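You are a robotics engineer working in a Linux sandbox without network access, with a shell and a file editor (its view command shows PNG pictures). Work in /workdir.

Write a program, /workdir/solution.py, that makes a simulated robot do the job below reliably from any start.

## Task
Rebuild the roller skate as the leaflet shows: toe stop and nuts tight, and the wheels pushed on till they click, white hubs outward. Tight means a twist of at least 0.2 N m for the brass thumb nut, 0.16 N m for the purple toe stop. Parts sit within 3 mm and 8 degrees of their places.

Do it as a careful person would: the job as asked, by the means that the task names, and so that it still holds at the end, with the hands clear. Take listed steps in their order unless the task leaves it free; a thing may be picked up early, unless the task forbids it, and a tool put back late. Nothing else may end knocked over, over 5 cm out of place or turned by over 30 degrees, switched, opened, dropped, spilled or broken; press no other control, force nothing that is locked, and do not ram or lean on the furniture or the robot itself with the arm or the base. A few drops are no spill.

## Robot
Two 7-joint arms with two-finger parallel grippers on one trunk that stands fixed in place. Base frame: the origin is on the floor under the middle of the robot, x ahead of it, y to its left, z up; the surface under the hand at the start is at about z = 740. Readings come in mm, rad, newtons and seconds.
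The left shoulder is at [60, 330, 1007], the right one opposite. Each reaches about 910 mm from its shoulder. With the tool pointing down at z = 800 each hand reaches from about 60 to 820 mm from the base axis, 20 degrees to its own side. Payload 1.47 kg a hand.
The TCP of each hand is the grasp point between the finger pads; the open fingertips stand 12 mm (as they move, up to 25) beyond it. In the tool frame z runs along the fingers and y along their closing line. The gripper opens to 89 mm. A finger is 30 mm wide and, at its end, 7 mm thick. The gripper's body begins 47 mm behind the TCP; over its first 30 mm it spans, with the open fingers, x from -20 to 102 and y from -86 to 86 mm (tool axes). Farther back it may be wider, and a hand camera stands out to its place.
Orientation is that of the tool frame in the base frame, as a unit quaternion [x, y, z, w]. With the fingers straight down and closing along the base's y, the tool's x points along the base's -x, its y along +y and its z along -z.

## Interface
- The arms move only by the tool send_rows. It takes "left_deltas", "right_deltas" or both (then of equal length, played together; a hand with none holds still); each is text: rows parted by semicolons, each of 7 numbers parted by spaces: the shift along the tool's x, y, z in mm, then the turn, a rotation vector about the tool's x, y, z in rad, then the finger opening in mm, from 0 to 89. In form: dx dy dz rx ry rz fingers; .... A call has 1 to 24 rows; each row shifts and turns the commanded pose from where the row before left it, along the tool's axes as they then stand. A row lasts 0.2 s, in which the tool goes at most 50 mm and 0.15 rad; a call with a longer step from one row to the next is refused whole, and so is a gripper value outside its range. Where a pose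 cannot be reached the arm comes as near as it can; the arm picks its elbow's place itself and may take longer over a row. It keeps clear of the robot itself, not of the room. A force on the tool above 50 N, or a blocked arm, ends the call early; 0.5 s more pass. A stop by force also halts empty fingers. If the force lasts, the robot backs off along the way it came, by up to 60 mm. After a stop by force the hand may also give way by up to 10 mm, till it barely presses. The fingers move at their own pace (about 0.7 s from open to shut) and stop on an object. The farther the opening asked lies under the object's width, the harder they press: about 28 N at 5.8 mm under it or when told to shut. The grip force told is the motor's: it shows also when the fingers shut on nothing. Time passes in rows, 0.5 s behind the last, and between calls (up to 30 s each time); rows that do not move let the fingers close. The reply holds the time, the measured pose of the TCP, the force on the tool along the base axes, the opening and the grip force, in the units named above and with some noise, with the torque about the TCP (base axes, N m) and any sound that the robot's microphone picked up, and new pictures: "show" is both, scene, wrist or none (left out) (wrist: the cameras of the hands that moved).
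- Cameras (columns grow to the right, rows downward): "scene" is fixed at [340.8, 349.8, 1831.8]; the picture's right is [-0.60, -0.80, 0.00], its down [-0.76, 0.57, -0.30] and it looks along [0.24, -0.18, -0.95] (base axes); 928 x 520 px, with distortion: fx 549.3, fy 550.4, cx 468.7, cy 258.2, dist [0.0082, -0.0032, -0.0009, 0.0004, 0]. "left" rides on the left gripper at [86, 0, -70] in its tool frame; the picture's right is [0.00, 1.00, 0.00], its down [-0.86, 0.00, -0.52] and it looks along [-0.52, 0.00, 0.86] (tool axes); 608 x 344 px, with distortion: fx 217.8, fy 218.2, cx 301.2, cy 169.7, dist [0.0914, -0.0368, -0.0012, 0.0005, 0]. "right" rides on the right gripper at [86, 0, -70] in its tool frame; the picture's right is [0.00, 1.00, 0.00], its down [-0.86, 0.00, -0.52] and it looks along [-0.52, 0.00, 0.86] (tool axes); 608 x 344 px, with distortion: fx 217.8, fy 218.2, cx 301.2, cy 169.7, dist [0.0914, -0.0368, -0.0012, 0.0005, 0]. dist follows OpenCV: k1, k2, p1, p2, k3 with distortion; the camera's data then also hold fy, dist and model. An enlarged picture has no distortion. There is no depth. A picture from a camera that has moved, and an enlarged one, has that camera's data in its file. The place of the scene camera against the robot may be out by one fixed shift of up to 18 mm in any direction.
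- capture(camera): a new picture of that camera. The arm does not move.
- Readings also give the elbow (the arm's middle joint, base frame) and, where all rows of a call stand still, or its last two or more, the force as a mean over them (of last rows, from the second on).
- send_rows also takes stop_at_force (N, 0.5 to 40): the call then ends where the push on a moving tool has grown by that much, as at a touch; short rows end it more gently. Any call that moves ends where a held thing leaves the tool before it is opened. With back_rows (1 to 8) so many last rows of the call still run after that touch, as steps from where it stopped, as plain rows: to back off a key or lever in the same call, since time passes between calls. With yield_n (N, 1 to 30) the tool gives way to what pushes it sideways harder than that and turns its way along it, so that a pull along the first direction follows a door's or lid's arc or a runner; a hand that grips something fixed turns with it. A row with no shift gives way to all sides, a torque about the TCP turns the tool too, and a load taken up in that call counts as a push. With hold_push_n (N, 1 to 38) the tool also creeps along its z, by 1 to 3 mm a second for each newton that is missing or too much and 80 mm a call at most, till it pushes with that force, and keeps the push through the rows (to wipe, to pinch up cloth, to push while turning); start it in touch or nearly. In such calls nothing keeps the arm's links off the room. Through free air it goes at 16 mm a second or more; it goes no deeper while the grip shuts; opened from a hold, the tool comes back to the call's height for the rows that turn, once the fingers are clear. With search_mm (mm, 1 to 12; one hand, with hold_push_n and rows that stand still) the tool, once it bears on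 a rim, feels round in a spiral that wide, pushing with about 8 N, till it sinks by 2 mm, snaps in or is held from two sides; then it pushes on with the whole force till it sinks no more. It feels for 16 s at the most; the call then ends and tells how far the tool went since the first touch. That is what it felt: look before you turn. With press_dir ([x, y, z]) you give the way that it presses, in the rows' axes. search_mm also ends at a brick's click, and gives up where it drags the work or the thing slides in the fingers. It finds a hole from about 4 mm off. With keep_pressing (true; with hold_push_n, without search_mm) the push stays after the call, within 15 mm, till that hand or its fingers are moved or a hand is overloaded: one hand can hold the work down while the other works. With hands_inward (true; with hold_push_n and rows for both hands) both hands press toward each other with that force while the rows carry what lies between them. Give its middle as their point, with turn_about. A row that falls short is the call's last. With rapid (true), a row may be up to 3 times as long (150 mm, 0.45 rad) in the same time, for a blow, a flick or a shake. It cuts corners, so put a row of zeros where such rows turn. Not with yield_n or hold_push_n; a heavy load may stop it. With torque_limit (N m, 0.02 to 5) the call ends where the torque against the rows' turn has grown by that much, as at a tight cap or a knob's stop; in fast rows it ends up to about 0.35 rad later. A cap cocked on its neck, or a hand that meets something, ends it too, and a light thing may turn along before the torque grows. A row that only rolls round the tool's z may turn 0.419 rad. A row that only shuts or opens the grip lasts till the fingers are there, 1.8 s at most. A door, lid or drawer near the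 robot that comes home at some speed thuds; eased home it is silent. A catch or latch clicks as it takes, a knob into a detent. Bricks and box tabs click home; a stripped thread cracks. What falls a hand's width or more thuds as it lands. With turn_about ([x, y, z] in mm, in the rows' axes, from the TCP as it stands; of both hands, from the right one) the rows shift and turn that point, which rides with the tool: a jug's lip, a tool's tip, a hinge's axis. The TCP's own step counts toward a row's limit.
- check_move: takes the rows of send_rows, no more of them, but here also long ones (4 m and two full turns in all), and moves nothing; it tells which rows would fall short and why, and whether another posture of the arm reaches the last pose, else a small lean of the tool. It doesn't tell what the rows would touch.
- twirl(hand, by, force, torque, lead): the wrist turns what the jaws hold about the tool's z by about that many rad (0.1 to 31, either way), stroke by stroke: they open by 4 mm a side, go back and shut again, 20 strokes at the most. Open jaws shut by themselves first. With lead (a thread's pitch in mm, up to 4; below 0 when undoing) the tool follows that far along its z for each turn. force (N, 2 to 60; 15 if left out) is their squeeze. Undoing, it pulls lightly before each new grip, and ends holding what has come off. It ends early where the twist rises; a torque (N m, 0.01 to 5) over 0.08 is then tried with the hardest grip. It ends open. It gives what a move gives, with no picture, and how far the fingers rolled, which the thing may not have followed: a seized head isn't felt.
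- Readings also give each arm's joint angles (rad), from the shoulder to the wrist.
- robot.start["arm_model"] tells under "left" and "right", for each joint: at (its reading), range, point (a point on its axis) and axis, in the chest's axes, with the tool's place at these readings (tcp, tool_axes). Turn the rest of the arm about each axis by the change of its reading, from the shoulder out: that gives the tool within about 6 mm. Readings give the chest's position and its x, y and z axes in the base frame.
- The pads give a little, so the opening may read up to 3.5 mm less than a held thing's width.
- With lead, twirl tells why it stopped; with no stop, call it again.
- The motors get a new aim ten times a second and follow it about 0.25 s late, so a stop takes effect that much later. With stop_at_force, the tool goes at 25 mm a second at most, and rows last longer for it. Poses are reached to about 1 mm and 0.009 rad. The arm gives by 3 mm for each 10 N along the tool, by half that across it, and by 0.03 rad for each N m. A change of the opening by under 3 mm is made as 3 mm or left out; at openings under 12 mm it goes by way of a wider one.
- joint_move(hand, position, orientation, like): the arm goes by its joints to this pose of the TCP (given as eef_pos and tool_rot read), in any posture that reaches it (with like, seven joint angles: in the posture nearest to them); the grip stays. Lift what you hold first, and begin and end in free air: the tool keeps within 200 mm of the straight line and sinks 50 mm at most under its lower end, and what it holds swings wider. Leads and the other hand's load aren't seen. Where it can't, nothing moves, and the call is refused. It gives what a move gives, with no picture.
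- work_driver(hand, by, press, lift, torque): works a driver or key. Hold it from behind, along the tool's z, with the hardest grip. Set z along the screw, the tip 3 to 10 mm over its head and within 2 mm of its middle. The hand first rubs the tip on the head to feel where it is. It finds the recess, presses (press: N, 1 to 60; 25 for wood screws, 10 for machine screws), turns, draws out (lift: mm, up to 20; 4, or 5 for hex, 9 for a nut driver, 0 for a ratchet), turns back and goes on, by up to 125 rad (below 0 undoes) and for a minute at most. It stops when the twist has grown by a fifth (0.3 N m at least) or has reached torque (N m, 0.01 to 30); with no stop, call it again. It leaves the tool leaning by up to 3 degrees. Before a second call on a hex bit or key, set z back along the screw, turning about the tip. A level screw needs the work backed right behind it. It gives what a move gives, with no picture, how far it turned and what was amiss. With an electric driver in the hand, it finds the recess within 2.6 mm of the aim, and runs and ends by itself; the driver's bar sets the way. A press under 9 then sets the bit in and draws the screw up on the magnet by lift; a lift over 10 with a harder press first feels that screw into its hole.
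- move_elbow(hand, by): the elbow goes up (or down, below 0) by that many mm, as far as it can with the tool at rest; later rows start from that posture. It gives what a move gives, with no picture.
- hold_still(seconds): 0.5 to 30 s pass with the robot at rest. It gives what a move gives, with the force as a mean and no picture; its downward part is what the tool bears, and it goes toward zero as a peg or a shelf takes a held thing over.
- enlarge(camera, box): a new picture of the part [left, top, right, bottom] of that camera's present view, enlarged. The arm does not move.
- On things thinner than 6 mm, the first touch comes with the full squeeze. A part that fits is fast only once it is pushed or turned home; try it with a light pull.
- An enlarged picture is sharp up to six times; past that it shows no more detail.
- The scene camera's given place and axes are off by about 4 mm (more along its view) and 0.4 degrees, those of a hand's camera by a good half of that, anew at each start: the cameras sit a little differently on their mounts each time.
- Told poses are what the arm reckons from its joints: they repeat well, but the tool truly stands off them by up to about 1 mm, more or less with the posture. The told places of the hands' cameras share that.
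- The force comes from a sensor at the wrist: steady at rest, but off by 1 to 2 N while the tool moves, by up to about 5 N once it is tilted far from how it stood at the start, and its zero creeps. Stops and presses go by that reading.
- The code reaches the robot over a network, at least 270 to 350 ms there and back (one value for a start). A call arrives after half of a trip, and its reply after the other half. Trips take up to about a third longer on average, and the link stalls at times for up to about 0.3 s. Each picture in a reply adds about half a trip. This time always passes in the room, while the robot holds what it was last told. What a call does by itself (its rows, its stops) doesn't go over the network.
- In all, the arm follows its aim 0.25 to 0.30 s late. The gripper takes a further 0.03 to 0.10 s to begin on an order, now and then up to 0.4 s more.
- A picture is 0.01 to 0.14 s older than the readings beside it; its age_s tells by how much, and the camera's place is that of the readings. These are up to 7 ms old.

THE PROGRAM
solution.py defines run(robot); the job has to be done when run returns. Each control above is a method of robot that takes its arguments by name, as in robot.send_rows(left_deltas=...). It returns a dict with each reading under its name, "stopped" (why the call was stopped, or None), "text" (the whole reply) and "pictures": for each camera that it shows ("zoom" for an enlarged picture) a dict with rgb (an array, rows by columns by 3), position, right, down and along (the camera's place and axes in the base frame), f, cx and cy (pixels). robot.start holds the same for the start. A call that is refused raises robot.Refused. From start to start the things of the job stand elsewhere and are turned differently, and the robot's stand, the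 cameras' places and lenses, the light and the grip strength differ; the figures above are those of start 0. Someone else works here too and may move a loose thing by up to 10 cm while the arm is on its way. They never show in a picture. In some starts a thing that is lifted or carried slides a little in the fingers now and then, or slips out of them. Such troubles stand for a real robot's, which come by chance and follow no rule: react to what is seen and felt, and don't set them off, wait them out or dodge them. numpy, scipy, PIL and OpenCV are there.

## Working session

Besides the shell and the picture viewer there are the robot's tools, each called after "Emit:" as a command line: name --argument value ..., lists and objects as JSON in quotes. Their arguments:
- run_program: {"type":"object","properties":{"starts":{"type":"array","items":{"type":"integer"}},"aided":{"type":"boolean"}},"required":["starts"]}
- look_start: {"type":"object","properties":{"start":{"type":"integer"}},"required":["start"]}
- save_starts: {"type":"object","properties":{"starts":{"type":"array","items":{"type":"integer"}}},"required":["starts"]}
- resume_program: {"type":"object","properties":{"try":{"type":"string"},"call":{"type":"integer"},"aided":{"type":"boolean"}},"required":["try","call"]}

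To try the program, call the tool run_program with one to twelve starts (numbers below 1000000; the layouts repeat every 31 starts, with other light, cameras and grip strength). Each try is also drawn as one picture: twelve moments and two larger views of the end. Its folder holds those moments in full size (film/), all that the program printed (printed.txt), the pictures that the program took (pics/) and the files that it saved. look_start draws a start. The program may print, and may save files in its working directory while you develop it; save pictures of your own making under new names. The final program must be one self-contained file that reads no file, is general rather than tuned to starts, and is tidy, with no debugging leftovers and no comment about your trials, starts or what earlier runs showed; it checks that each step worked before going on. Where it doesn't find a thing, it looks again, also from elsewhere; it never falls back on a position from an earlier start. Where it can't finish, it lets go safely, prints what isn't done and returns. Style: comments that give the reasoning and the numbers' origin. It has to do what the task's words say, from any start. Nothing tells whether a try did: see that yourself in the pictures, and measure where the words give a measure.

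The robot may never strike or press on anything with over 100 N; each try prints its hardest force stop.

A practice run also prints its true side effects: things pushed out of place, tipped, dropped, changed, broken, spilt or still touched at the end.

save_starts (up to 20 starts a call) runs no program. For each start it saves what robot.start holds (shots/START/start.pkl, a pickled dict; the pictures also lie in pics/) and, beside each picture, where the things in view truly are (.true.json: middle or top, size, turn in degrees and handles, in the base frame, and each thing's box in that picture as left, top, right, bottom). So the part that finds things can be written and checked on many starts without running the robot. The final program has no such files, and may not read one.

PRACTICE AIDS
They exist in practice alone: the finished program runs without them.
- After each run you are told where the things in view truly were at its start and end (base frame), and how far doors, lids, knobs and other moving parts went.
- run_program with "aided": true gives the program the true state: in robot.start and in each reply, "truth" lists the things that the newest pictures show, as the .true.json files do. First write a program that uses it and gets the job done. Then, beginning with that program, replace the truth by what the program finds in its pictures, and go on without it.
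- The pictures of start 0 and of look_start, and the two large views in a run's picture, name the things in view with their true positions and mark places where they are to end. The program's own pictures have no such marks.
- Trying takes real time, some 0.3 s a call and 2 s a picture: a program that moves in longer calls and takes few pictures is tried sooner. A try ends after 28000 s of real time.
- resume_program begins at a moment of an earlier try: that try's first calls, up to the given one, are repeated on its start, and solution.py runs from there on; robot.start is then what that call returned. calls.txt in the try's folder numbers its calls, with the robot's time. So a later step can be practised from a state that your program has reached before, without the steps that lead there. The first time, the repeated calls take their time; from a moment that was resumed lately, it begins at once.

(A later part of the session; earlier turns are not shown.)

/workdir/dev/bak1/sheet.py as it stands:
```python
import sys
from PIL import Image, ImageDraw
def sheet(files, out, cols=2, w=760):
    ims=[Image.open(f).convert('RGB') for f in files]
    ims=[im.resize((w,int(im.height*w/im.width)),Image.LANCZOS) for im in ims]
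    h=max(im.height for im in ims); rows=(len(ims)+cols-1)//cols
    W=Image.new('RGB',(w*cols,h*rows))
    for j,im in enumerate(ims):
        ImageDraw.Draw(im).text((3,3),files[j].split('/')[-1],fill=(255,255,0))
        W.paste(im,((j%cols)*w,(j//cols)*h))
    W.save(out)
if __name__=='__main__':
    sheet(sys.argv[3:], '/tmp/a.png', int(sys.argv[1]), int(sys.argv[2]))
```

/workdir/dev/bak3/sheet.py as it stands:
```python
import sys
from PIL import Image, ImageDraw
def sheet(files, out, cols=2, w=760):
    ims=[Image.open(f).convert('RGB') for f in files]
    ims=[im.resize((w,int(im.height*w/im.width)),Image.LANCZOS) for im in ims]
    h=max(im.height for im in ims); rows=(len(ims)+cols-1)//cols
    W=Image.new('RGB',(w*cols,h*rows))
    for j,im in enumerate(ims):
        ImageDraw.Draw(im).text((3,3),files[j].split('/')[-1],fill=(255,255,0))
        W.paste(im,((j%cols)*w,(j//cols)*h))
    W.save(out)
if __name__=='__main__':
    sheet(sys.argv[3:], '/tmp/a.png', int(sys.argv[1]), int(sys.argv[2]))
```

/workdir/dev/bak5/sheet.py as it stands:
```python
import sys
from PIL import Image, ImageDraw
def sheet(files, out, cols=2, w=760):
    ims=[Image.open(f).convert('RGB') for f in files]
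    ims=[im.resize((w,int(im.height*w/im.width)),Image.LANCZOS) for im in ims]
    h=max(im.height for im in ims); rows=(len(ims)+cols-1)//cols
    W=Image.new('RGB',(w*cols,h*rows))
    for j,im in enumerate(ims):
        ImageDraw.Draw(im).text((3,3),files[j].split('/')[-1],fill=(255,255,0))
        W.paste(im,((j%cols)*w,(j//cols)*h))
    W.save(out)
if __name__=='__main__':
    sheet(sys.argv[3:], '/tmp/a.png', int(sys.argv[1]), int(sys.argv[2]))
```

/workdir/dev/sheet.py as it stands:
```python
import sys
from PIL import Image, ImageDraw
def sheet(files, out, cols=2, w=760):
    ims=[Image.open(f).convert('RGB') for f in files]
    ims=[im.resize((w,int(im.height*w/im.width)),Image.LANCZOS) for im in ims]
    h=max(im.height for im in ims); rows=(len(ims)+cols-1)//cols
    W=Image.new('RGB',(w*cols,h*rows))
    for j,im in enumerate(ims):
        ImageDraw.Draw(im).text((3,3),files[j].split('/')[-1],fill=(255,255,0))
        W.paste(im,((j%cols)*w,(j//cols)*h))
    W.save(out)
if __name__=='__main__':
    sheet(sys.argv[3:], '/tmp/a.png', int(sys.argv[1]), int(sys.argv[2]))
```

```bash
cd /workdir; sed -n 1130,1540p solution.py
```

```text
        on_skate, off = z > -50, np.linalg.norm(away)
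        if z > 15 or off > 110 + kind.radius or on_skate and off < 10:  # on top of things, far off, or on a pin
            return [[0 * Z]]
        column = apply(T, kind.skin[::3]) + np.arange(25, 230, 12)[:, None, None] * Z
        steps = np.outer(range(0, 121, 12), unit(away))
        rooms = [min(solid.distance(column + step).min() for solid in self.assembly()) for step in steps]
        ends = {np.argmax(np.r_[rooms[:-1], np.inf] > need) for need in ((-1, 20, 40) if on_skate else (20,))}
        lift = (1 if on_skate else 25) * Z  # just off the sole, or over the boards' pegs
        return [[0 * Z, *(lift + steps[:end + 1])] if end else [0 * Z] for end in sorted(ends)]

    def rise(self, arm):
        """Straight up, and at the end a little inward, for reach."""
        inward = unit((arm.chain.shoulder - arm.aim[:3, 3]) * (1, 1, 0))
        for slanted in (45, 400):  # slanted all the way if the arm is stretched already
            up = self.high() - arm.aim[2, 3]
            straight = shifted(arm.aim, max(up - slanted, 0) * Z)
            if up < 3 or not arm.move(straight, shifted(straight, min(up, slanted) * (Z + 0.6 * inward)), rest=False):
                return

    def park(self, arm, aside=45):
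        """Out of the other arm's way: as high as at the start, and some degrees to its own side of the skate."""
        azimuth = bearing(self.skate[:3, 3] - arm.chain.shoulder) + math.copysign(rad(aside), arm.chain.shoulder[1])
        at = arm.chain.shoulder + 420 * spin(azimuth * Z)[:, 0]
        arm.swing(pose((at[0], at[1], TABLE_Z + 370), tilted(azimuth, 0.5)))

    def use(self, arm):
        """Lifts the arm that worked last, and parks it if it is the other one's turn."""
        if self.busy:
            self.rise(self.busy)
            if self.busy is not arm:
                self.park(self.busy)
        self.busy = arm

    def overlook(self, point):
        """Brings the nearer hand's camera high above the point, leaning so as to look past the fingers."""
        arm = min(self.arms, key=lambda a: np.linalg.norm(point - a.chain.shoulder))
        self.use(arm)
        way = (point - arm.chain.shoulder) * (1, 1, 0)
        R = tilted(bearing(way), 0.45)
        at = arm.chain.shoulder + unit(way) * min(np.linalg.norm(way), 700) - R @ arm.mount[:3, 3]
        arm.swing(pose((at[0], at[1], self.high()), R))
        if arm.opening < OPEN:
            arm.fingers(OPEN)
        return arm

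    # ------------------------------------------------------------ finding the kit

    def survey(self):
        """Finds boards and toe stop roughly by their colours, then measures everything from close above."""
        views = [View(picture) for picture in self.robot.start['pictures'].values()]
        spots = [spot for view in views for spot in spot_boards(view)]
        for aside in (45, 25, 60):  # the arms hide things, so all three cameras look again with the arms elsewhere
            self.skate = self.between(spots)
            for arm in self.arms:
                self.park(arm, aside)
            views += [View(self.robot.capture(camera=name)['pictures'][name]) for name in ('scene', 'left', 'right')]
            spots += [spot for view in views[-3:] for spot in spot_boards(view)]
            if {side for _, _, side in spots} == {-1, 1}:
                break
        for arm in self.arms:
            arm.find_camera()
        self.skate = self.between(spots)
        self.find_skate()
        for side in (1, -1):
            self.find_board([T for _, T, s in sorted(spots, key=lambda spot: -spot[0]) if s == side], side)
        purple = [p for view in views for p in blobs(view, 'purple', TABLE_Z + 20, 600, 2500)]
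        toe_stop = Part(TOE_STOP, pose(min(purple, key=lambda p: np.linalg.norm(p - self.skate[:3, 3]),
                                           default=self.skate[:3, 3])))
        self.parts.append(toe_stop)
        self.hunt(toe_stop)

    def between(self, spots):
        """Where to look for the skate first: between the boards, or else a board's length beside the one."""
        best = {side: T for _, T, side in sorted(spots, key=lambda spot: spot[0])}
        points = [apply(T, (0, -300 * side * (len(best) == 1), 0)) for side, T in best.items()]
        points = points or [arm.T[:3, 3] + 300 * X for arm in self.arms]
        return pose(np.r_[np.mean(points, 0)[:2], TABLE_Z + PLATE_HEIGHT])

    def find_skate(self):
        likeliest = self.skate[:3, 3]
        across = np.cross(Z, unit(likeliest * (1, 1, 0)))
        for aside in (0, 120, -120, 240, -240):
            point = likeliest + aside * across
            arm = self.overlook(point)
            guesses = [pose(point, spin(yaw * Z)) for yaw in np.radians(np.arange(0, 360, 4))]
            _, T = recognise(SKATE, guesses, [arm.look()], 140, (4, 4, 3, 0.002, 0.002, 0.05))
            views = [arm.look(around(apply(T, (x, 0, 25)), 75)) for x in (-65, 55)]
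            score, T = best_fit(SKATE, [shifted(T, h * Z) for h in (-3, 0, 3)], views, (3, 3, 3, 0.002, 0.002, 0.02))
            if score > 0.45:
                self.skate = T
                return
        raise Defeat('the skate is not to be seen')

    def find_board(self, spots, side):
        """Fits a board with all that is on it; a part that is not where it should be shows when it is taken."""
        parts, board = board_layout(side)
        whole = Shape(board.solids + [s for kind, T in parts for s in kind.shape.placed(T)])
        for spot in spots[:4]:
            # From beyond the wheels the camera sees their hubs as well.
            arm = self.overlook(apply(spot, (-55, side * 60, 0)))
            view = arm.look(apply(spot, [(x, side * y, 0) for x in (-175, 65) for y in (-170, 180)]))
            guesses = [turned(spot, yaw * Z, spot[:3, 3]) for yaw in np.radians(np.arange(-10, 11, 1.5))]
            score, T = recognise(whole, guesses, [view], 40, (4, 4, 0.3, FIXED, FIXED, 0.03))
            if score > 0.35:
                self.boards.append(T)
                self.fixtures += board.placed(T)
                self.parts += [Part(kind, white_side_out(view, T @ P) if kind is WHEEL else T @ P) for kind, P in parts]
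                return
        raise Defeat('a board of parts is not to be seen')

    def hunt(self, part, on_pin=()):
        """Finds a loose part however it lies: on the table, on the skate, or in one of the poses `on_pin`."""
        part.T, near, level = None, part.last[:3, 3], TABLE_Z + BOARD_THICKNESS + 5
        # These looks overlap, and see behind the skate for each other.
        points = [np.r_[apply(self.skate, (x, y, 0))[:2], level]
                  for x in (-170, 20, 210) for y in range(-640, 641, 183)]
        points += [np.r_[near[:2], level], self.skate[:3, 3]]
        points.sort(key=lambda point: np.linalg.norm((point - near) * (1, 1, 0.3)))
        score, T = 0.0, None
        for found in (found for point in points for found in self.sightings(part.kind, point, on_pin)):
            score, T = max((score, T), found, key=first)
            if score > 0.48:  # other things imitate a part up to about 0.4
                break
        if score < 0.35:
            raise Defeat(f'a {part.kind.name} is not to be found')
        # A ring's faces are alike. The nut's only look so: it is taken to lie as it was last, till its thread tells.
        up = part.last[:3, 2] if part.kind is NUT else T[:3, 2] if part.kind.two_sided else Z
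        part.T = part.last = T if T[:3, 2] @ up >= 0 else T @ OVER

    def in_place(self, part):
        """Whether a loose part is still to be seen where it was."""
        view = self.overlook(part.T[:3, 3]).look(around(apply(part.T, part.kind.middle), part.kind.radius + 15))
        score, T = recognise(part.kind.shape, [part.T], [view], 5, (3, 3, 2, 0.03, 0.03, 0.03))
        return score > 0.3

    def round_up(self, on_pin):
        """Finds the missing parts. A heavy one may have knocked others off their places, so all are then checked."""
        missing = [part for part in self.parts if part.T is None]
        suspect = [part for part in self.parts if part.T is not None and not part.slot
                   and any(lost.kind in (TRUCK, WHEEL, TOE_STOP) for lost in missing) and not self.in_place(part)]
        for part in suspect:
            part.T = None
        for part in missing:
            self.hunt(part, on_pin)
        for part in suspect:
            with contextlib.suppress(Defeat):  # it may only be hidden under what fell
                self.hunt(part)
            part.T = part.last

    def sightings(self, kind, point, on_pin):
        """What may be a stray part of this kind round the point, as (support, pose), the likeliest first."""
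        arm, on_skate = self.overlook(point), point[2] > TABLE_Z + 50
        wide, stand = arm.look(around(point, 150)), arm.aim
        known = [s for part in self.parts if part.T is not None and not part.slot for s in part.solids()]
        strange = strangeness(wide, kind, point, self.boards, known + ([] if on_skate else self.assembly()))
        if on_skate and kind.colour == 'steel':  # steel on steel has no tint of its own: two thirds grey will do
            strange = 0.3 * has_colour(wide.rgb, 'steel')
        like = [part.T[:3, 3] for part in self.parts if part.kind is kind and part.T is not None]

        def stray(T):
            if kind is WASHER and abs(T[2, 2]) < 0.4:  # any two lines would pass for a washer on its edge
                return False
            uv = wide.project(apply(T, 0.85 * kind.skin + 0.15 * kind.middle))
            columns, rows = uv[wide.inside(uv)].astype(int).T
            return strange[rows, columns].sum() > 0.2 * len(uv) and all(np.linalg.norm(T[:3, 3] - p) > 12 for p in like)

        def off_pins(T):
            """What is stacked on a kingpin imitates any ring."""
            x, y, _ = apply(inverse(self.skate), T[:3, 3])
            return all(math.hypot(x - pin, y) > 11 for pin in KINGPIN_X.values()) and stray(T)
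        if on_skate:  # all of it is searched, from the sole up to the trucks' tops
            places = [(list(on_pin), 8, stray)]
            places += [([T for z in (-2, 13, 28, 43) for T in kind.lies(apply(self.skate, (x, 0, z)))], 50, off_pins)
                       for x in (-80, 0, 80)]
        else:
            places = [(kind.lies(np.r_[spot[:2], self.top_under(spot)]), 10 + kind.radius / 2, stray)
                      for spot in suspects(wide, strange, kind, point)]
        for lies, reach, wanted in (place for place in places if place[0]):
            view = arm.look(around(apply(lies[0], kind.middle), kind.radius + reach + 8))
            _, T = recognise(kind.shape, lies, [view], reach, LEANING, 3, wanted)
            if T is None:
                continue
            score, T = recognise(kind.shape, [T] + kind.tumbles(T), [view], 10, LEANING)
            if score > 0.33:
                score, T = self.measure(kind, T, view, lies)
                if wanted(T) and abs(self.room(kind, T)) < 6:  # a real part neither floats nor sinks into things
                    yield score, T
                arm.move(stand)

    def measure(self, kind, T, view, lies):
        """A second look from 150 mm aside gives a part's height, and tells if it is level like one of the `lies`."""
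        arm, middle, screens = self.busy, apply(T, kind.middle), self.assembly()
        over, inward = np.r_[middle[:2], view.eye[2]], unit((arm.chain.shoulder - middle) * (1, 1, 0))

        def merit(way):
            """Best along a level hole, to see a wheel's hub; rather inward; and with nothing in between."""
            other = arm.view_from(shifted(arm.aim, over + 150 * way - view.eye))
            hidden = np.any([s.hides(other.eye, apply(T, kind.skin)) for s in screens + other.screens], 0).mean()
            apart = min(np.linalg.norm(other.eye - view.eye) / 50, 3)
            return abs(way @ T[:3, 2]) + 0.5 * way @ inward - 4 * hidden + apart
        arm.move(shifted(arm.aim, over + 150 * max((turn[:3, 0] for turn in TURNS), key=merit) - view.eye))
        views = [view, arm.look(around(middle, kind.radius + 20))]
        along = (middle - view.eye) / (middle[2] - view.eye[2])
        _, T = best_fit(kind.shape, [shifted(T, h * along) for h in range(-15, 36, 5)], views, LEANING, pull=12)
        leaning = recognise(kind.shape, [T] + kind.tumbles(T), views, 8, LEANING)
        middle = apply(leaning[1], kind.middle)
        level = (3, 3, 3) + (0.1 if kind is TRUCK else 0.005,) * 2 + (0.1,)
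        score, T = recognise(kind.shape, [shifted(L, middle - apply(L, kind.middle)) for L in lies], views, 8, level)
        leans = leaning[0] > score + 0.05
        score, T = leaning if leans else (score, T)
        lowest = min(apply(T, kind.skin), key=lambda point: point[2])
        air, room = lowest[2] - self.top_under(lowest if leans else middle), self.room(kind, T)
        if -6 < air < (0 if leans else 3):  # it rests on a top, whose height is known better
            T = shifted(T, -air * along)
        elif 0 < room < 8:  # it rests on something, and the two looks may be this far out
            T = shifted(T, -room * along)
        if kind is WHEEL:
            T = white_side_out(max(views, key=lambda v: abs(unit(v.eye - middle) @ T[:3, 2])), T)
        return score, T


# ---------------------------------------------------------------- the job

Plan = collections.namedtuple('Plan', 'cost arm grip pick way place arc')


class Job(Bench):
    def __init__(self, robot):
        super().__init__(robot)
        self.slots = leaflet()
        self.held, self.grip = None, None  # the part in the busy hand, and its grip as last measured
        self.failed = []        # the plans that went wrong for the present slot
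        self.drags = []         # from where, and which way, parts have been dragged
        self.flaws = []         # what is amiss with parts that are fitted

    # ------------------------------------------------------------ planning

    def seat(self, slot):
        """The pose of a part that sits in the slot."""
        if slot.host is None:
            return self.skate @ slot.T
        return (slot.host.part.T if slot.host.part else self.seat(slot.host)) @ slot.T

    def planner(self, arm, up_to=None):
        """A planner among all that is known; the slots `up_to` this one count as filled."""
        solids = self.solids()
        for slot in self.slots[:self.slots.index(up_to) + 1] if up_to else ():
            solids += [] if slot.part else slot.kind.shape.placed(self.seat(slot))
        return Planner(arm, solids, self.skate[:3, 0])

    def picks(self, arm, part, grips):
        """For each grip, the cost of taking the part so, and the part's pose and way out that go with it."""
        sides = [part.T] if part.kind.two_sided or part.T[2, 2] > 0.8 else [part.T, part.T @ OVER]
        stands = [side @ turn for side in sides for turn in turns_of(part.kind)]
        own = [grip.cost + 2 * sum(plan.arm is arm and plan.grip is grip for plan in self.failed) for grip in grips]
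        options = []
        for way in self.ways_out(part.kind, part.T):
            up = [way[-1] + h * Z for h in np.linspace(0, self.over_pins() + 50 - part.T[2, 3] - way[-1][2], 7)]
            found = self.planner(arm).best(part.kind, stands, grips, SPREAD, way[:-1] + up)
            options.append([(cost + more, stands[k], way) for cost, (more, k) in zip(own, found)])
        return [min(ways, key=first) for ways in zip(*options)]

    def places(self, arm, slot, grips):
        """For each grip, the cost of fitting the part so, its turn in the slot, and the arc of a screwing stroke."""
        kind, seat, planner, turns = slot.kind, self.seat(slot), self.planner(arm, slot), turns_of(slot.kind)
        if kind in THREADS:
            up = THREADS[kind].length * Z
            found = planner.widest([shifted(seat @ turn, up) for turn in turns], grips, [-up])
            return [(cost, turns[k], arc) for cost, k, arc in found]
        way = [h * seat[:3, 2] for h in np.linspace(0, slot.entry + 15, 3)]
        if kind is WHEEL:
            way += [way[-1] + h * Z for h in (30, 65)]
        found = planner.best(kind, [seat @ turn for turn in turns], grips, LET_GO, way)
        return [(cost, turns[k], 0.0) for cost, k in found]

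    def choose(self, slot, grips):
        """The part for this slot and its plan, such that the like parts still suit the like slots."""
        parts = [p for p in self.parts if p.kind is slot.kind and not p.slot]
        slots = [s for s in self.slots if s.kind is slot.kind and not s.part]
        picks = {arm: [self.picks(arm, part, grips) for part in parts] for arm in self.arms}
        places = {arm: [self.places(arm, s, grips) for s in slots] for arm in self.arms}
        plans = [[min((Plan(pick[0] + place[0], arm, grip, *pick[1:], *place[1:]) for arm in self.arms
                       for grip, pick, place in zip(grips, picks[arm][i], places[arm][j])),
                      key=first) for j in range(len(slots))] for i in range(len(parts))]
        costs = np.minimum([[plan.cost for plan in row] for row in plans], 1e3)
        costs[:, 0] *= 1.01  # between equals the present slot gets the easier part
        costs[:, 0] -= [1e4 * (part.T[2, 3] > TABLE_Z + 100) for part in parts]  # one lying on the skate goes first
        i = linear_sum_assignment(costs.T)[1][0]
        return parts[i], plans[i][0]

    def started(self, slot):
        """A part that was lost on its pin and sits on the thread, if any, and the plan to screw it on from there."""
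        seat, grips = self.seat(slot), GRIPS[slot.kind]
        for part in (p for p in self.parts if p.kind is slot.kind and p.kind in THREADS and not p.slot):
            at = part.T[:3, 3]
            if part.T[2, 2] > 0.97 and np.linalg.norm(at - apply(seat, THREADS[part.kind].length * Z)) < 5:
                part.T = None
                return part, min((Plan(cost + grip.cost, arm, grip, pose(at, (seat @ turn)[:3, :3]), [0 * Z], turn, arc)
                                  for arm in self.arms
                                  for grip, (cost, turn, arc) in zip(grips, self.places(arm, slot, grips))), key=first)
        return None

    def rest(self, arm, grip, slot):
        """Where to lay down a part held so, as (cost, its pose): as upright as can be, near the arm that fits it."""
        kind, planner = slot.kind, self.planner(arm)
        slot.fitter = slot.fitter or min(self.arms, key=lambda a: min(map(first, self.places(a, slot, GRIPS[kind]))))
        spots = [(0, apply(board, (-48, y, 0))) for board in self.boards for y in (-70, 70)]  # a free strip
        spots.append((3, apply(self.skate, (-200, 0, TABLE_Z - self.skate[2, 3]))))  # in easy reach, but near the edge
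        shoulder = slot.fitter.chain.shoulder
        rests = [(cost + awkwardness(up) + drop / 3 + 2 * (np.linalg.norm(spot - shoulder) / 550) ** 4,
                  kind.lying(up, spot + drop * Z, yaw)) for up in ups_within_reach(grip)[:4] for cost, spot in spots
                 for drop in (2, 9) for yaw in np.radians(np.arange(0, 360, 30))]
        # What is let go on its rim had better roll along the table than toward its edge.
        rests = [(cost + 6 * abs(T[:3, 2] @ self.skate[:3, 1]), T) for cost, T in rests
                 if planner.room_for(apply(T, kind.skin)) > 1 and len(self.ways_out(kind, T)[0]) == 1]
        if not rests:
            return np.inf, None
        costs, stands = zip(*rests)
        cost, k = planner.best(kind, stands, [grip], LET_GO, [h * Z for h in np.linspace(0, 200, 5)], costs)[0]
        return cost, stands[k]

    def meeting(self, giver, taker, kind, held):
        """How the other hand can take over a part that is `held` so, as (cost, its grip, the part's pose then)."""
        solids = finger_solids(held.width) + finger_solids(held.width + LET_GO) + HAND_BODY
        by_giver = Planner(taker, [s.moved(held.T) for s in solids], np.zeros(3))
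        hand, limbs = hand_points(kind.width, kind.width + SPREAD), np.full((2, 3), 1e3)
        # It comes onto the part's top, and from well opposite the first hand.
        grips = [grip._replace(T=turn @ grip.T) for grip in MORE_GRIPS[kind] for turn in turns_of(kind)[::9]]
        grips = [(grip.cost + 3 * (1 + grip.T[:3, 2] @ held.T[:3, 2])
                  + by_giver.crowding(grip.T, limbs, hand, np.outer((0, -30, -70, -130), grip.T[:3, 2])), grip)
                 for grip in grips if grip.T[2, 2] < -0.75 and grip.T[:3, 2] @ held.T[:3, 2] < -0.2]
        # It is passed over the table, in line with the kit, where the farther arm has the shortest way.
        spots = sorted(apply(self.skate, [(-60, y, 0) for y in range(-480, 481, 80)]),
                       key=lambda spot: max(np.linalg.norm(spot - arm.chain.shoulder) for arm in self.arms))[:3]
        across, best = frame(taker.chain.shoulder - giver.chain.shoulder), (np.inf, None, None)
        for own, grip in sorted(grips, key=first)[:4]:
            hands = [(giver, held.T), (taker, grip.T)]
            hands += [(arm, T @ pose(-130 * Z)) for arm, T in hands]
            points = np.concatenate([apply(T, hand[0][::9]) for _, T in hands])
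            line_up = frame(held.T[:3, 2] - grip.T[:3, 2]).T  # the line from wrist to wrist lies about across the robot
            poses = np.array([self.raised(pose(spot, spin(yaw * Z) @ across @ turn[:3, :3] @ line_up), points)
                              for spot in spots for yaw in (-0.5, 0, 0.5) for turn in TURNS])
            costs = own + sum(self.planner(arm).strain(poses @ T)[0] for arm, T in hands) / 2
            costs += (poses[:, 2, 3] - self.over_pins()) / 60  # the lower, the less harm if it falls
            best = min(best, (costs.min(), grip, poses[costs.argmin()]), key=first)
        return best

    # ------------------------------------------------------------ taking and carrying

    def take(self, part, plan):
        """Looks at the part from close above, where it may have been moved from just now, and grips it."""
        arm, kind, width = plan.arm, part.kind, plan.grip.width
        outline, tips = apply(plan.pick, kind.skin), skin(finger_solids(width), 30)

        def way_in(tool, room):
            """From where the fingertips are `room` over the part and over the tallest one, a wheel on a board."""
            back = [shifted(tool, drawn_back(kind, tool) + shift) for shift in plan.way[::-1]]
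            up = max(TABLE_Z + 68, outline[:, 2].max()) + room - apply(back[0], tips)[:, 2].min()
            return shifted(back[0], max(up, 0) * Z), *back, tool
        self.use(arm)
        part.T, above = None, way_in(plan.pick @ plan.grip.T, 10)[0]
        arm.swing(shifted(above, max(self.high() - above[2, 3], 0) * Z))
        arm.opening = width + SPREAD
        arm.move(above)
        view = arm.look(np.concatenate([outline + 10 * d for d in (X, -X, Y, -Y)]))
        screens = self.assembly() if plan.pick[2, 3] > TABLE_Z + 100 else []
        guesses = [T for _, T in search(kind.shape, plan.pick, view, 12, screens, count=2)]
        yaw = 0.05 if abs(plan.pick[2, 2]) < 0.9 or kind is TRUCK else FIXED
        score, T = best_fit(kind.shape, guesses, [view], (3, 3, 1.5, FIXED, FIXED, yaw), screens)
        self.failed.append(plan)  # should it come to another attempt, that prefers another grip
        if score < 0.35:
            raise Trouble(f'the {kind.name} is not where it was')
        # One picture tells the distance less well than the known height does.
        T = shifted(T, (T[:3, 3] - view.eye) * (plan.pick[2, 3] - T[2, 3]) / (T[2, 3] - view.eye[2]))
        if kind is WHEEL and white_side_out(view, T) is not T:
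            part.T = part.last = T @ OVER
            raise Trouble('the wheel has its white hub on the other side')
        tool = T @ plan.grip.T
        if arm.move(*way_in(tool, 0), stop_at_force=5) and np.linalg.norm(arm.T[:3, 3] - tool[:3, 3]) > 2.5:
            raise Trouble(f'the fingers met something over the {kind.name}')
        usual = any(grip is plan.grip for grip in GRIPS[kind])
        if not usual and apply(tool, tips)[:, 2].min() < self.top_under(tool[:3, 3]) + 6:
            # To hold what lies this low, the tips must brush the top. They grow as they shut.
            arm.press(-Z, 3)
            arm.move(shifted(arm.aim, (fingertip(width) - fingertip(arm.gap) + 0.3) * Z))
        arm.fingers(0)
        self.held, self.grip = part, plan.grip._replace(T=inverse(T) @ arm.T)
        if abs(arm.gap + 1 - width) > 3:
            gap = arm.gap
            self.release(SPREAD)
            raise Trouble(f'the fingers closed to {gap} mm on the {kind.name}')
        if len(plan.way) > 1:
            arm.move(*[shifted(arm.aim, shift) for shift in plan.way[1:]], step=13)

    def release(self, room=LET_GO):
        arm, kind, self.held = self.busy, self.held.kind, None
        arm.fingers(self.grip.width + room)
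        if drawn_back(kind, arm.aim).any():
            arm.move(shifted(arm.aim, drawn_back(kind, arm.aim)), step=11)

    def check_hold(self):
        part = self.held
        part.last = self.busy.T @ inverse(self.grip.T)
        if self.busy.gap < 0.6 * self.grip.width - 1:
            self.held = None
            raise Trouble(f'the {part.kind.name} slipped out of the fingers')

    def carry(self, goal):
        """Takes the tool straight up, over the kingpins, and down to the goal."""
        arm = self.busy
        hand = skin(finger_solids(self.grip.width) + HAND_BODY, 30)
```

```bash
cd /workdir; sed -n 1540,1949p solution.py
```

```text
        hand = skin(finger_solids(self.grip.width) + HAND_BODY, 30)
        load = np.r_[apply(inverse(self.grip.T), self.held.kind.skin), hand]
        start, end = self.raised(arm.aim, load), self.raised(goal, load)
        # On the way it takes the turns that the joints pass, so that the last joint never runs into its stop.
        turns = arm.chain.forward(np.linspace(arm.joints, arm.chain.solve(end[None])[0][0], 5))[0][:, :3, :3]
        way = [self.raised(pose(p, R), load) for p, R in zip(np.linspace(start[:3, 3], end[:3, 3], 5), turns)][1:-1]
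        stopped = arm.move(shifted(arm.aim, 5 * Z), shifted(arm.aim, 18 * Z), start, *way, end, goal)
        self.check_hold()
        if stopped == OUT_OF_REACH:  # the arm has wound itself up on the way, and a joint move unwinds it
            self.rise(arm)
            arm.swing(shifted(end, max(self.high() - end[2, 3], 0) * Z))
            stopped = arm.move(goal)
            self.check_hold()
        if stopped:
            raise Trouble(f'the way with the {self.held.kind.name} ended early: {stopped}')

    def lay_down(self, slot):
        cost, rest = self.rest(self.busy, self.grip, slot)
        if cost == np.inf:
            raise Defeat(f'there is no place to put the {self.held.kind.name} down')
        self.carry(shifted(rest, 25 * Z) @ self.grip.T)
        self.busy.move(rest @ self.grip.T, stop_at_force=4)
        self.held.last = rest
        self.release()

    def hand_over(self, grip, meeting):
        """Holds the part out over the table, where the other hand takes it by this grip."""
        giver, kind = self.busy, self.held.kind
        taker = next(arm for arm in self.arms if arm is not giver)
        self.carry(meeting @ self.grip.T)
        T = self.measure_held(giver.look(apply(giver.T @ inverse(self.grip.T), 1.4 * kind.skin - 0.4 * kind.middle)))
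        ready = T @ grip.T @ pose(-130 * Z)
        taker.fingers(grip.width + SPREAD)
        taker.swing(shifted(ready, 70 * Z))
        taker.move(ready)
        if not taker.move(T @ grip.T, stop_at_force=5):
            taker.fingers(0)
        if abs(taker.gap + 1 - grip.width) < 3:
            giver.fingers(self.grip.width + LET_GO)
            idle, self.busy, self.grip = giver, taker, grip._replace(T=self.grip.T @ inverse(giver.T) @ taker.T)
        else:
            taker.fingers(grip.width + SPREAD)
            idle = taker
        idle.move(idle.aim @ pose(-40 * Z), step=11, rest=False)
        idle.move(idle.aim @ pose(-90 * Z), shifted(idle.aim @ pose(-90 * Z), 70 * Z))
        self.park(idle)
        self.check_hold()

    def drag(self, part, grips):
        """For a part that none of the grips can get at: the shut fingers bear on it and draw it to where one can."""
        kind, T, options = part.kind, part.T, []
        body = apply(T, kind.skin)
        top = body[body[:, 2] > body[:, 2].max() - 1.5].mean(0)
        stands = [shifted(turn, top + 3 * Z) for turn in TURNS]
        for way in (length * turn[:3, 0] for turn in TURNS[::3] for length in (35, 70)):
            part.T = shifted(T, way)
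            then = min(30, *(cost for arm in self.arms for cost, *_ in self.picks(arm, part, grips)))
            then += 40 * sum(np.linalg.norm(at - top) < 10 and to @ unit(way) > 0.8 for at, to in self.drags)  # in vain
            part.T = None
            for arm in self.arms:
                planner = self.planner(arm)
                blocked = sum(planner.room_for(body + 3 * Z + share * way) < 0.5 for share in (0.3, 0.6, 1))
                shifts = [0 * way, way / 2] + [way + h * Z for h in range(0, 201, 50)]
                found = planner.best(WASHER, stands, FINGERTIPS, 6, shifts)
                options += [(then + 20 * blocked + cost + grip.cost, arm, stands[k] @ grip.T, way)
                            for grip, (cost, k) in zip(FINGERTIPS, found)]
        cost, arm, tool, way = min(options, key=first)
        if cost == np.inf:
            raise Defeat(f'a {kind.name} lies where the fingers cannot get at it')
        self.use(arm)
        arm.fingers(0)
        arm.swing(shifted(tool, way + max(self.high() - tool[2, 3], 0) * Z))
        arm.move(shifted(tool, way + 6 * Z))  # it comes in by the way that it leaves
        arm.move(shifted(tool, 6 * Z), step=11)
        arm.press(-Z, 7)
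        arm.move(shifted(arm.aim, way), step=3, hold_push_n=4, press_dir=(-arm.T[2, :3]).tolist())
        arm.aim, part.last = arm.T, shifted(T, way)
        self.drags.append((top, unit(way)))

    def turn_over(self, part, slot):
        """For a part that lies so that no grip suits its slot: lays it down in a handier way, by one hand or by both.

        If the second hand can fit it at once, it keeps it, and the plan for that is returned.
        """
        kind, options = part.kind, []
        grips = MORE_GRIPS[kind] + ODD_GRIPS[kind]
        for arm, other in (self.arms, self.arms[::-1]):
            picks = zip(grips, self.picks(arm, part, grips))
            plans = sorted((Plan(cost, arm, grip, *how, None, 0.0) for grip, (cost, *how) in picks if cost < np.inf),
                           key=first)
            for plan in sorted(plans, key=lambda plan: plan.cost + awkwardness(ups_within_reach(plan.grip)[0]))[:6]:
                options.append((plan.cost + self.rest(arm, plan.grip, slot)[0], plan, None, None))
            meetings = ((*self.meeting(arm, other, kind, plan.grip), plan) for plan in plans[:20])
            for cost, grip, meeting, plan in itertools.islice((m for m in meetings if m[0] < np.inf), 4):
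                options.append((plan.cost + cost + self.rest(other, grip, slot)[0], plan, (grip, meeting), None))
                more, *place = self.places(other, slot, [grip])[0]
                then = Plan(more, other, grip, None, None, *place)  # fitting it at once saves another pick
                options.append((plan.cost + cost + more - 4, plan, (grip, meeting), then))
        cost, plan, passing, then = min(options, key=first, default=(np.inf, None, None, None))
        if cost == np.inf:
            return self.drag(part, grips)
        self.take(part, plan)
        if passing:
            self.hand_over(*passing)
        if then and self.busy is then.arm:
            return then
        return self.lay_down(slot)

    # ------------------------------------------------------------ fitting

    def sight_pose(self, slot, turn):
        """The tool's pose with the part just off the pin, and shifted aside till the camera sees the pin's end."""
        seat, grip = self.seat(slot), self.grip.T
        near = shifted(seat @ turn, (slot.entry + 12) * seat[:3, 2])
        rim = apply(seat, slot.pin_end + circle(np.zeros(3), np.eye(3), 7, 3)[0])
        forward = unit(np.cross((near @ grip)[:3, 1], seat[:3, 2]))
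        for aside in range(0, 61, 3):
            for angle in (0, 0.5, -0.5, 1, -1, 1.57, -1.57, math.pi):
                T = shifted(near, aside * spin(angle * seat[:3, 2]) @ forward)
                view = self.busy.view_from(T @ grip)
                if not any(s.hides(view.eye, rim).any() for s in slot.kind.shape.placed(T) + view.screens):
                    return T @ grip
        return near @ grip

    def measure_held(self, view):
        """Mostly a part sits as it was gripped. If it has slid, then between the pads and round their middle."""
        arm, kind = self.busy, self.held.kind
        guess, (_, closing, along) = arm.T @ inverse(self.grip.T), arm.T[:3, :3].T
        guesses = [guess] + [T for _, T in search(kind.shape, guess, view, 8, across=view.axes[2])]
        score, T = best_fit(kind.shape, guesses, [view], (1.5, 1.5, 0.15, 0.004, 0.004, 0.004), axes=view.axes.T)
        pads = arm.T[:3, 3] + (fingertip(arm.gap) - 8) * along
        guesses = [shifted(turned(guess, tilt * closing, pads), -sag * Z)
                   for tilt in np.arange(-0.4, 0.41, 0.1) for sag in (0, 6)]
        roll = 0.15 if kind is TRUCK else 0.03
        if kind is TRUCK:  # its tube can roll as well
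            guesses = [turned(G, a * G[:3, 1], apply(G, AXLE)) for G in guesses for a in (-0.25, 0, 0.25)]
        slid = recognise(kind.shape, guesses, [view], 10, (4, 0.5, 4, roll, 0.15, roll), across=view.axes[2],
                         axes=arm.T[:3, :3], pull=14)
        if slid[0] > score + 0.1:  # the extra freedom alone gains up to 0.05, a tilt of 5 degrees 0.14 or more
            score, T = slid
        if score < 0.25:
            raise Trouble(f'the {kind.name} is not to be made out in the hand')
        right_way = white_side_out(view, T) if kind is WHEEL else T
        self.grip = self.grip._replace(T=inverse(right_way) @ arm.T)
        if right_way is not T:
            raise Trouble('the wheel is held the wrong way round')
        return T

    def sight(self, slot):
        """Measures the held part and its pin in one picture, so that the errors of arm and camera cancel."""
        arm, kind, seat = self.busy, slot.kind, self.seat(slot)
        shape, host = (TRUCK.shape, slot.host.part.T) if slot.host else (SKATE, self.skate)
        points = [apply(arm.T @ inverse(self.grip.T), kind.skin) + 7 * d for d in (X, -X, Y, -Y)]
        points += [around(apply(seat, slot.pin_end), 16)] + [around(host[:3, 3], 18)] * (kind is WHEEL)
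        view = arm.look(np.concatenate(points))
        T = self.measure_held(view)
        screens = kind.shape.placed(T) + [s for p in self.parts if p.slot not in (None, slot.host) for s in p.solids()]
        guesses = [host] + [G for _, G in search(shape, host, view, 7, screens, view.axes[2])]
        host_score, host = best_fit(shape, guesses, [view], (2, 2, 1.5, 0.002, 0.002, 0.01), screens)
        seat = host @ slot.T if host_score > 0.3 else seat
        pin_score, pin = best_fit(slot.pin, [seat], [view], (0.7, 0.7, 0.1, FIXED, FIXED, FIXED), screens,
                                  pull=6, axes=seat[:3, :3])
        return pin if pin_score > 0.3 else seat

    def under_held(self, seat):
        """An upright seat, shifted sideways to lie under the held part."""
        return shifted(seat, ((self.busy.T @ inverse(self.grip.T))[:3, 3] - seat[:3, 3]) * (1, 1, 0))

    def slide_on(self, slot, turn):
        """Slides the held part along its pin till it bears on its seat or thread; returns the seat as sighted."""
        arm = self.busy
        self.carry(self.sight_pose(slot, turn))
        for _ in range(3):
            seat = self.sight(slot) @ turn
            held, out = inverse(self.grip.T), seat[:3, 2]
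            stopped = arm.move(*[shifted(seat, (slot.entry + h) * out) @ self.grip.T for h in (9, 3)], step=8)
            self.check_hold()
            if stopped:
                break
            # Heights are measured to about 1.5 mm. A thread begins at the pin's end; a wheel gets stiff near its seat.
            enough = slot.entry + 1.5 if slot.kind in THREADS else 7 if slot.kind is WHEEL else 2.5
            short = np.inf
            if slot.kind not in THREADS:
                short = (inverse(seat) @ arm.press(-out, int(slot.entry / 3) + 6) @ held)[2, 3]
                self.check_hold()
            if short > enough:  # it is caught on a rim, or has to be centred on its thread: feel round
                short = (inverse(seat) @ arm.press(-out, 2, search_mm=3) @ held)[2, 3]
                self.check_hold()
            if slot.kind in THREADS and short <= enough:
                return self.under_held(seat)  # feel is finer than sight
            # A ring that sticks well down its pin is canted by the fingers, and will drop once they let go.
            will_drop = slot.kind in (WASHER, ORANGE, BLUE) and short < slot.entry - 6
            if will_drop or short <= enough:
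                return seat
            arm.move(shifted(arm.aim, (slot.entry + 12 - short) * out), self.sight_pose(slot, turn), step=8)
            self.check_hold()
        raise Trouble(f'the {slot.kind.name} does not go onto its pin')

    def twist(self, axis, readings=1):
        """The torque that the hand bears about an upright line: a mean, for one reading has 0.02 N m of noise."""
        arm, found = self.busy, []
        for k in range(readings):
            if k:
                arm.send([np.zeros(6)])
            found.append(arm.torque[2] + np.cross(arm.T[:3, 3] - axis, arm.force)[2] / 1000)
        return np.mean(found)

    def tighten(self, kind, axis):
        """Grips a snug part and turns it in small steps, 0.4 rad at most; returns the highest twist, and the angle.

        The robot's own torque stop springs back, so the twist is read at rest. The reading's zero shifts with the
        arm's posture, by up to 0.3 N m a rad, so that is read with open fingers before and after.
        """
        arm, step = self.busy, 0.05
        felt, free = [self.twist(axis, 4)], arm.force
        arm.fingers(0)
        self.check_hold()
        while len(felt) <= 8 and max(felt) - felt[0] < THREADS[kind].twist + 0.14:  # the pads slip at 0.35 N m or more
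            arm.move(shifted(turned(arm.aim, -step * Z, axis), 0.2 * (arm.force - free)))  # it gives way sideways
            felt.append(self.twist(axis, 2))
        arm.fingers(kind.width + LET_GO)
        zeros = np.linspace(felt[0], self.twist(axis, 4), len(felt))
        return max(felt - zeros), step * (len(felt) - 1)

    def feel_top(self, kind):
        """The height of the top of a part between the open fingers, as the shut fingertips feel it."""
        arm = self.busy
        arm.move(shifted(arm.aim, (kind.height + 2) * Z), step=11)
        arm.fingers(0)
        top = apply(arm.press(-Z, 8), skin(finger_solids(0), 30))[:, 2].min()
        arm.move(shifted(arm.aim, 4 * Z))
        arm.fingers(kind.width + LET_GO)
        return top

    def screw(self, slot, plan, seat):
        """Clockwise strokes about the pin: quick ones till the part is snug, then slow ones to the twist."""
        arm, kind, axis = plan.arm, slot.kind, seat[:3, 3]
        tight, pitch, height = THREADS[kind]
        felt = (arm.T @ inverse(self.grip.T))[2, 3] - seat[2, 3]
        grip = shifted(self.grip.T, min(felt - height, 0) * Z)  # the first stroke must not lift it off the thread

        def turn(begin, end, step, press=0.0, **options):
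            angles = np.linspace(begin, end, math.ceil(abs(end - begin) / step + 0.01) + 1)[1:]
            # The hand follows the thread down, as far as that goes.
            heights = np.maximum(height - pitch * np.maximum(angles - begin, 0) / (2 * math.pi), 0) - press
            return arm.move(*[shifted(turned(seat, -a * Z, axis), h * Z) @ grip for a, h in zip(angles, heights)],
                            turn=step + 0.01, **options)

        snug, start, arc, limit, peaks = False, 0.0, plan.arc, 0.14, []
        for stroke in range(90):  # the shortest arc takes about 60
            if snug:
                peak, angle = self.tighten(kind, axis)
                snug, angle = peak > 0.08, start + angle
                if snug:
                    peaks.append(peak)
                else:  # it was the reading's zero that had grown
                    limit += 0.06
                # A margin for the noise, unless several grips on other facets could do no better.
                if peak > tight + 0.07 or len(peaks) == 8:
                    break
            else:
                arm.fingers(0)
                self.check_hold()
                stopped = turn(0, arc, 0.13 if height > pitch else 0.08, 1.0, torque_limit=limit)
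                from_middle = (inverse(seat) @ arm.T @ inverse(grip))[:3, :3] @ spin(arc / 2 * Z)
                angle, loaded = arc / 2 - rotvec_of(from_middle)[2], self.twist(axis)
                if stopped == OUT_OF_REACH:  # the arm has picked another posture than planned: shorter strokes
                    stopped, arc = None, max(angle - 0.1, 0.6)
                arm.fingers(kind.width + LET_GO)
                snug = stopped or loaded - self.twist(axis) > 0.1 or height < -pitch
            height -= pitch * angle / (2 * math.pi)
            start = 0.21 * (len(peaks) % 3) if snug else 0.0  # the nut has ten facets: a third of one further each time
            grip = plan.grip.T
            turn(angle + 0.01, start, 0.28, rapid=True)
            if stroke == 0 or stroke % 7 == 0 and not snug:  # the fingers must stay on the nut and off its washer
                off = self.feel_top(kind) - kind.height / 2 - height - seat[2, 3]
                if stroke == 0 and off < -6:  # a nut's thread takes from one side only; else it drops by 9 mm
                    part, self.held = self.held, None
                    part.T = part.last = self.seat(slot) @ OVER
                    raise Trouble(f'the {kind.name} has not taken the thread, so it must be upside down')
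                if stroke == 0:  # sight may be 2 mm out
                    seat = shifted(seat, np.clip(off, -3, 3) * Z)
                else:           # the part may lag behind the fingers
                    height += off
                turn(start + 0.01, start, 0.28)
        return max(peaks, default=0.0) > tight + 0.02

    def push_home(self, out):
        """Pushes against `out` harder step by step till it clicks, giving way to what pushes back sideways."""
        arm = self.busy
        start, free, clicks = arm.T[:3, 3], arm.force, arm.clicks
        for _ in range(24):
            push = arm.force @ out
            sideways = arm.force - push * out
            if arm.clicks > clicks or push > 43 or (start - arm.T[:3, 3]) @ out > 9:
                break
            # The arm gives 0.3 to 1 mm a newton, so a step stays under the robot's own stop at 50 N.
            step = min(4 if np.linalg.norm(sideways) < 4 else 2, 0.3 * (48 - push))
            arm.move(shifted(arm.aim, 0.45 * sideways - step * out))
        arm.move(arm.T)
        arm.ease(free)
        return arm.clicks > clicks

    def push_with_fingertips(self, slot):
        """For a wheel that is stiffer than the pads can hold (about 35 N): the shut fingers' corner on its hub."""
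        seat, grips = self.seat(slot), GRIPS[WHEEL]
        _, arm, R = min(((cost + grip.cost, arm, (seat @ turn @ grip.T)[:3, :3]) for arm in self.arms
                         for grip, (cost, turn, _) in zip(grips, self.places(arm, slot, grips))), key=first)
        out = seat[:3, 2]
        ready = pose(apply(seat, (0, 0, WHEEL.height / 2 + 18)) - R @ (15, 0, fingertip(0)), R)
        self.use(arm)
        arm.fingers(0)
        arm.swing(shifted(ready, (self.high() - ready[2, 3]) * Z))
        arm.move(ready)
        arm.press(-out, 12)
        clicked = self.push_home(out)
        arm.move(shifted(arm.aim, 15 * out))
        arm.fingers(WHEEL.width + LET_GO)
        return clicked

    def let_go(self, slot, seat):
        self.release()
        self.busy.move(shifted(self.busy.aim, (35 if slot.kind is WHEEL else 30) * seat[:3, 2]), step=11)

    def check_seated(self, slot, part, seat):
        """Sees in a picture that the part sits in its place."""
        kind = slot.kind
        view = self.busy.look(np.concatenate([apply(seat, kind.skin) + 5 * d for d in (X, -X, Y, -Y)]))
        screens = self.assembly()
        guesses = [seat] + [T for _, T in search(kind.shape, seat, view, 5, screens)]
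        score, T = best_fit(kind.shape, guesses, [view], (2, 2, 2, 0.03, 0.03, 0.03), screens)
        if not slot.fast and (score < 0.28 or np.linalg.norm(T[:3, 3] - seat[:3, 3]) > 5):
            raise Trouble(f'the {kind.name} is not on its pin')
        # The two hands may disagree by 5 mm, so the model keeps to the skate's own measures. A truck has some play.
        seat = self.seat(slot)
        play = rotvec_of(T[:3, :3] @ seat[:3, :3].T) * Z * (kind is TRUCK)
        part.T, part.slot, slot.part = turned(seat, play, seat[:3, 3]), slot, part

    def attempt(self, slot):
        self.round_up([self.seat(slot) @ pose(out * Z) for out in np.linspace(0, slot.entry, 4)])
        started = self.started(slot)  # the thread may hold it already, so it must not be pulled off
        part, plan = started or self.choose(slot, GRIPS[slot.kind])
        if plan.cost > 20 and not started:
            part, plan = self.choose(slot, MORE_GRIPS[slot.kind])
        if plan.cost < np.inf:
            self.take(part, plan)
        elif not (plan := self.turn_over(part, slot)):
            return
        seat = self.under_held(self.seat(slot) @ plan.place) if started else self.slide_on(slot, plan.place)
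        if slot.kind in THREADS:
            slot.fast = self.screw(slot, plan, seat)
        elif slot.kind is WHEEL:
            slot.fast = self.push_home(seat[:3, 2])
        self.let_go(slot, seat)
        if slot.kind is WHEEL and not slot.fast:
            slot.fast = self.push_with_fingertips(slot)
        self.check_seated(slot, part, seat)
        if not slot.fast and slot.kind in (*THREADS, WHEEL):
            self.flaws.append(f'{slot.name} not {"heard to click" if slot.kind is WHEEL else "felt to be tight"}')

    def fill(self, slot):
        self.failed = []
        for _ in range(12):
            try:
                if self.held:  # after a mishap
                    self.lay_down(slot)
                self.attempt(slot)
            except (Trouble, self.robot.Refused) as trouble:
                print(f'{slot.name}: {trouble}; trying again')
            if slot.part:
                return
        raise Defeat(f'the {slot.name} could not be fitted')

    def inspect(self):
        """A last look from either side: the wheels must still be there, and show their white hubs."""
        for side in (1, -1):
            arm = self.overlook(apply(self.skate, (20, side * 200, 0)))
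            view = arm.look(around(apply(self.skate, (0, side * 50, 40)), 110))
            for slot in self.slots:
                if slot.kind is WHEEL and side * slot.part.T[:3, 2] @ self.skate[:3, 1] > 0:
                    score, T = recognise(WHEEL.shape, [slot.part.T], [view], 6, (2, 2, 2, 0.03, 0.03, 0.03))
                    if score < 0.28 or white_side_out(view, T) is not T:
                        self.flaws.append(f'{slot.name} not seen with its white hub outward')

    def leave(self):
        """Puts down what is still held and takes the hands clear."""
        if self.held:
            with contextlib.suppress(Trouble, Defeat):
                self.lay_down(next(slot for slot in self.slots if not slot.part))
        if self.held:  # as a last resort, straight down till it touches
            self.busy.move(shifted(self.busy.aim, (TABLE_Z - self.busy.aim[2, 3]) * Z), stop_at_force=4)
            self.release()
        self.use(None)

    def undone(self):
        return self.flaws + [f'{slot.name} not fitted' for slot in self.slots if not slot.part]


def run(robot):
    job = Job(robot)
    try:
        job.survey()
        for slot in job.slots:
            job.fill(slot)
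        job.inspect()
    except (Defeat, robot.Refused) as why:
        print(f'Giving up: {why}.')
    finally:
        job.leave()
    print(f'Not done: {"; ".join(job.undone())}.' if job.undone() else 'Done: the skate is rebuilt.')
```

```bash
cd /workdir/dev; P=../runs/066_start25; python3 sheet.py 3 600 $P/pics/703_zoom.png $P/pics/721_zoom.png $P/pics/725_zoom.png $P/pics/727_zoom.png $P/film/10_1330s.png $P/film/11_1493s.png
```

```text
(no output)
```

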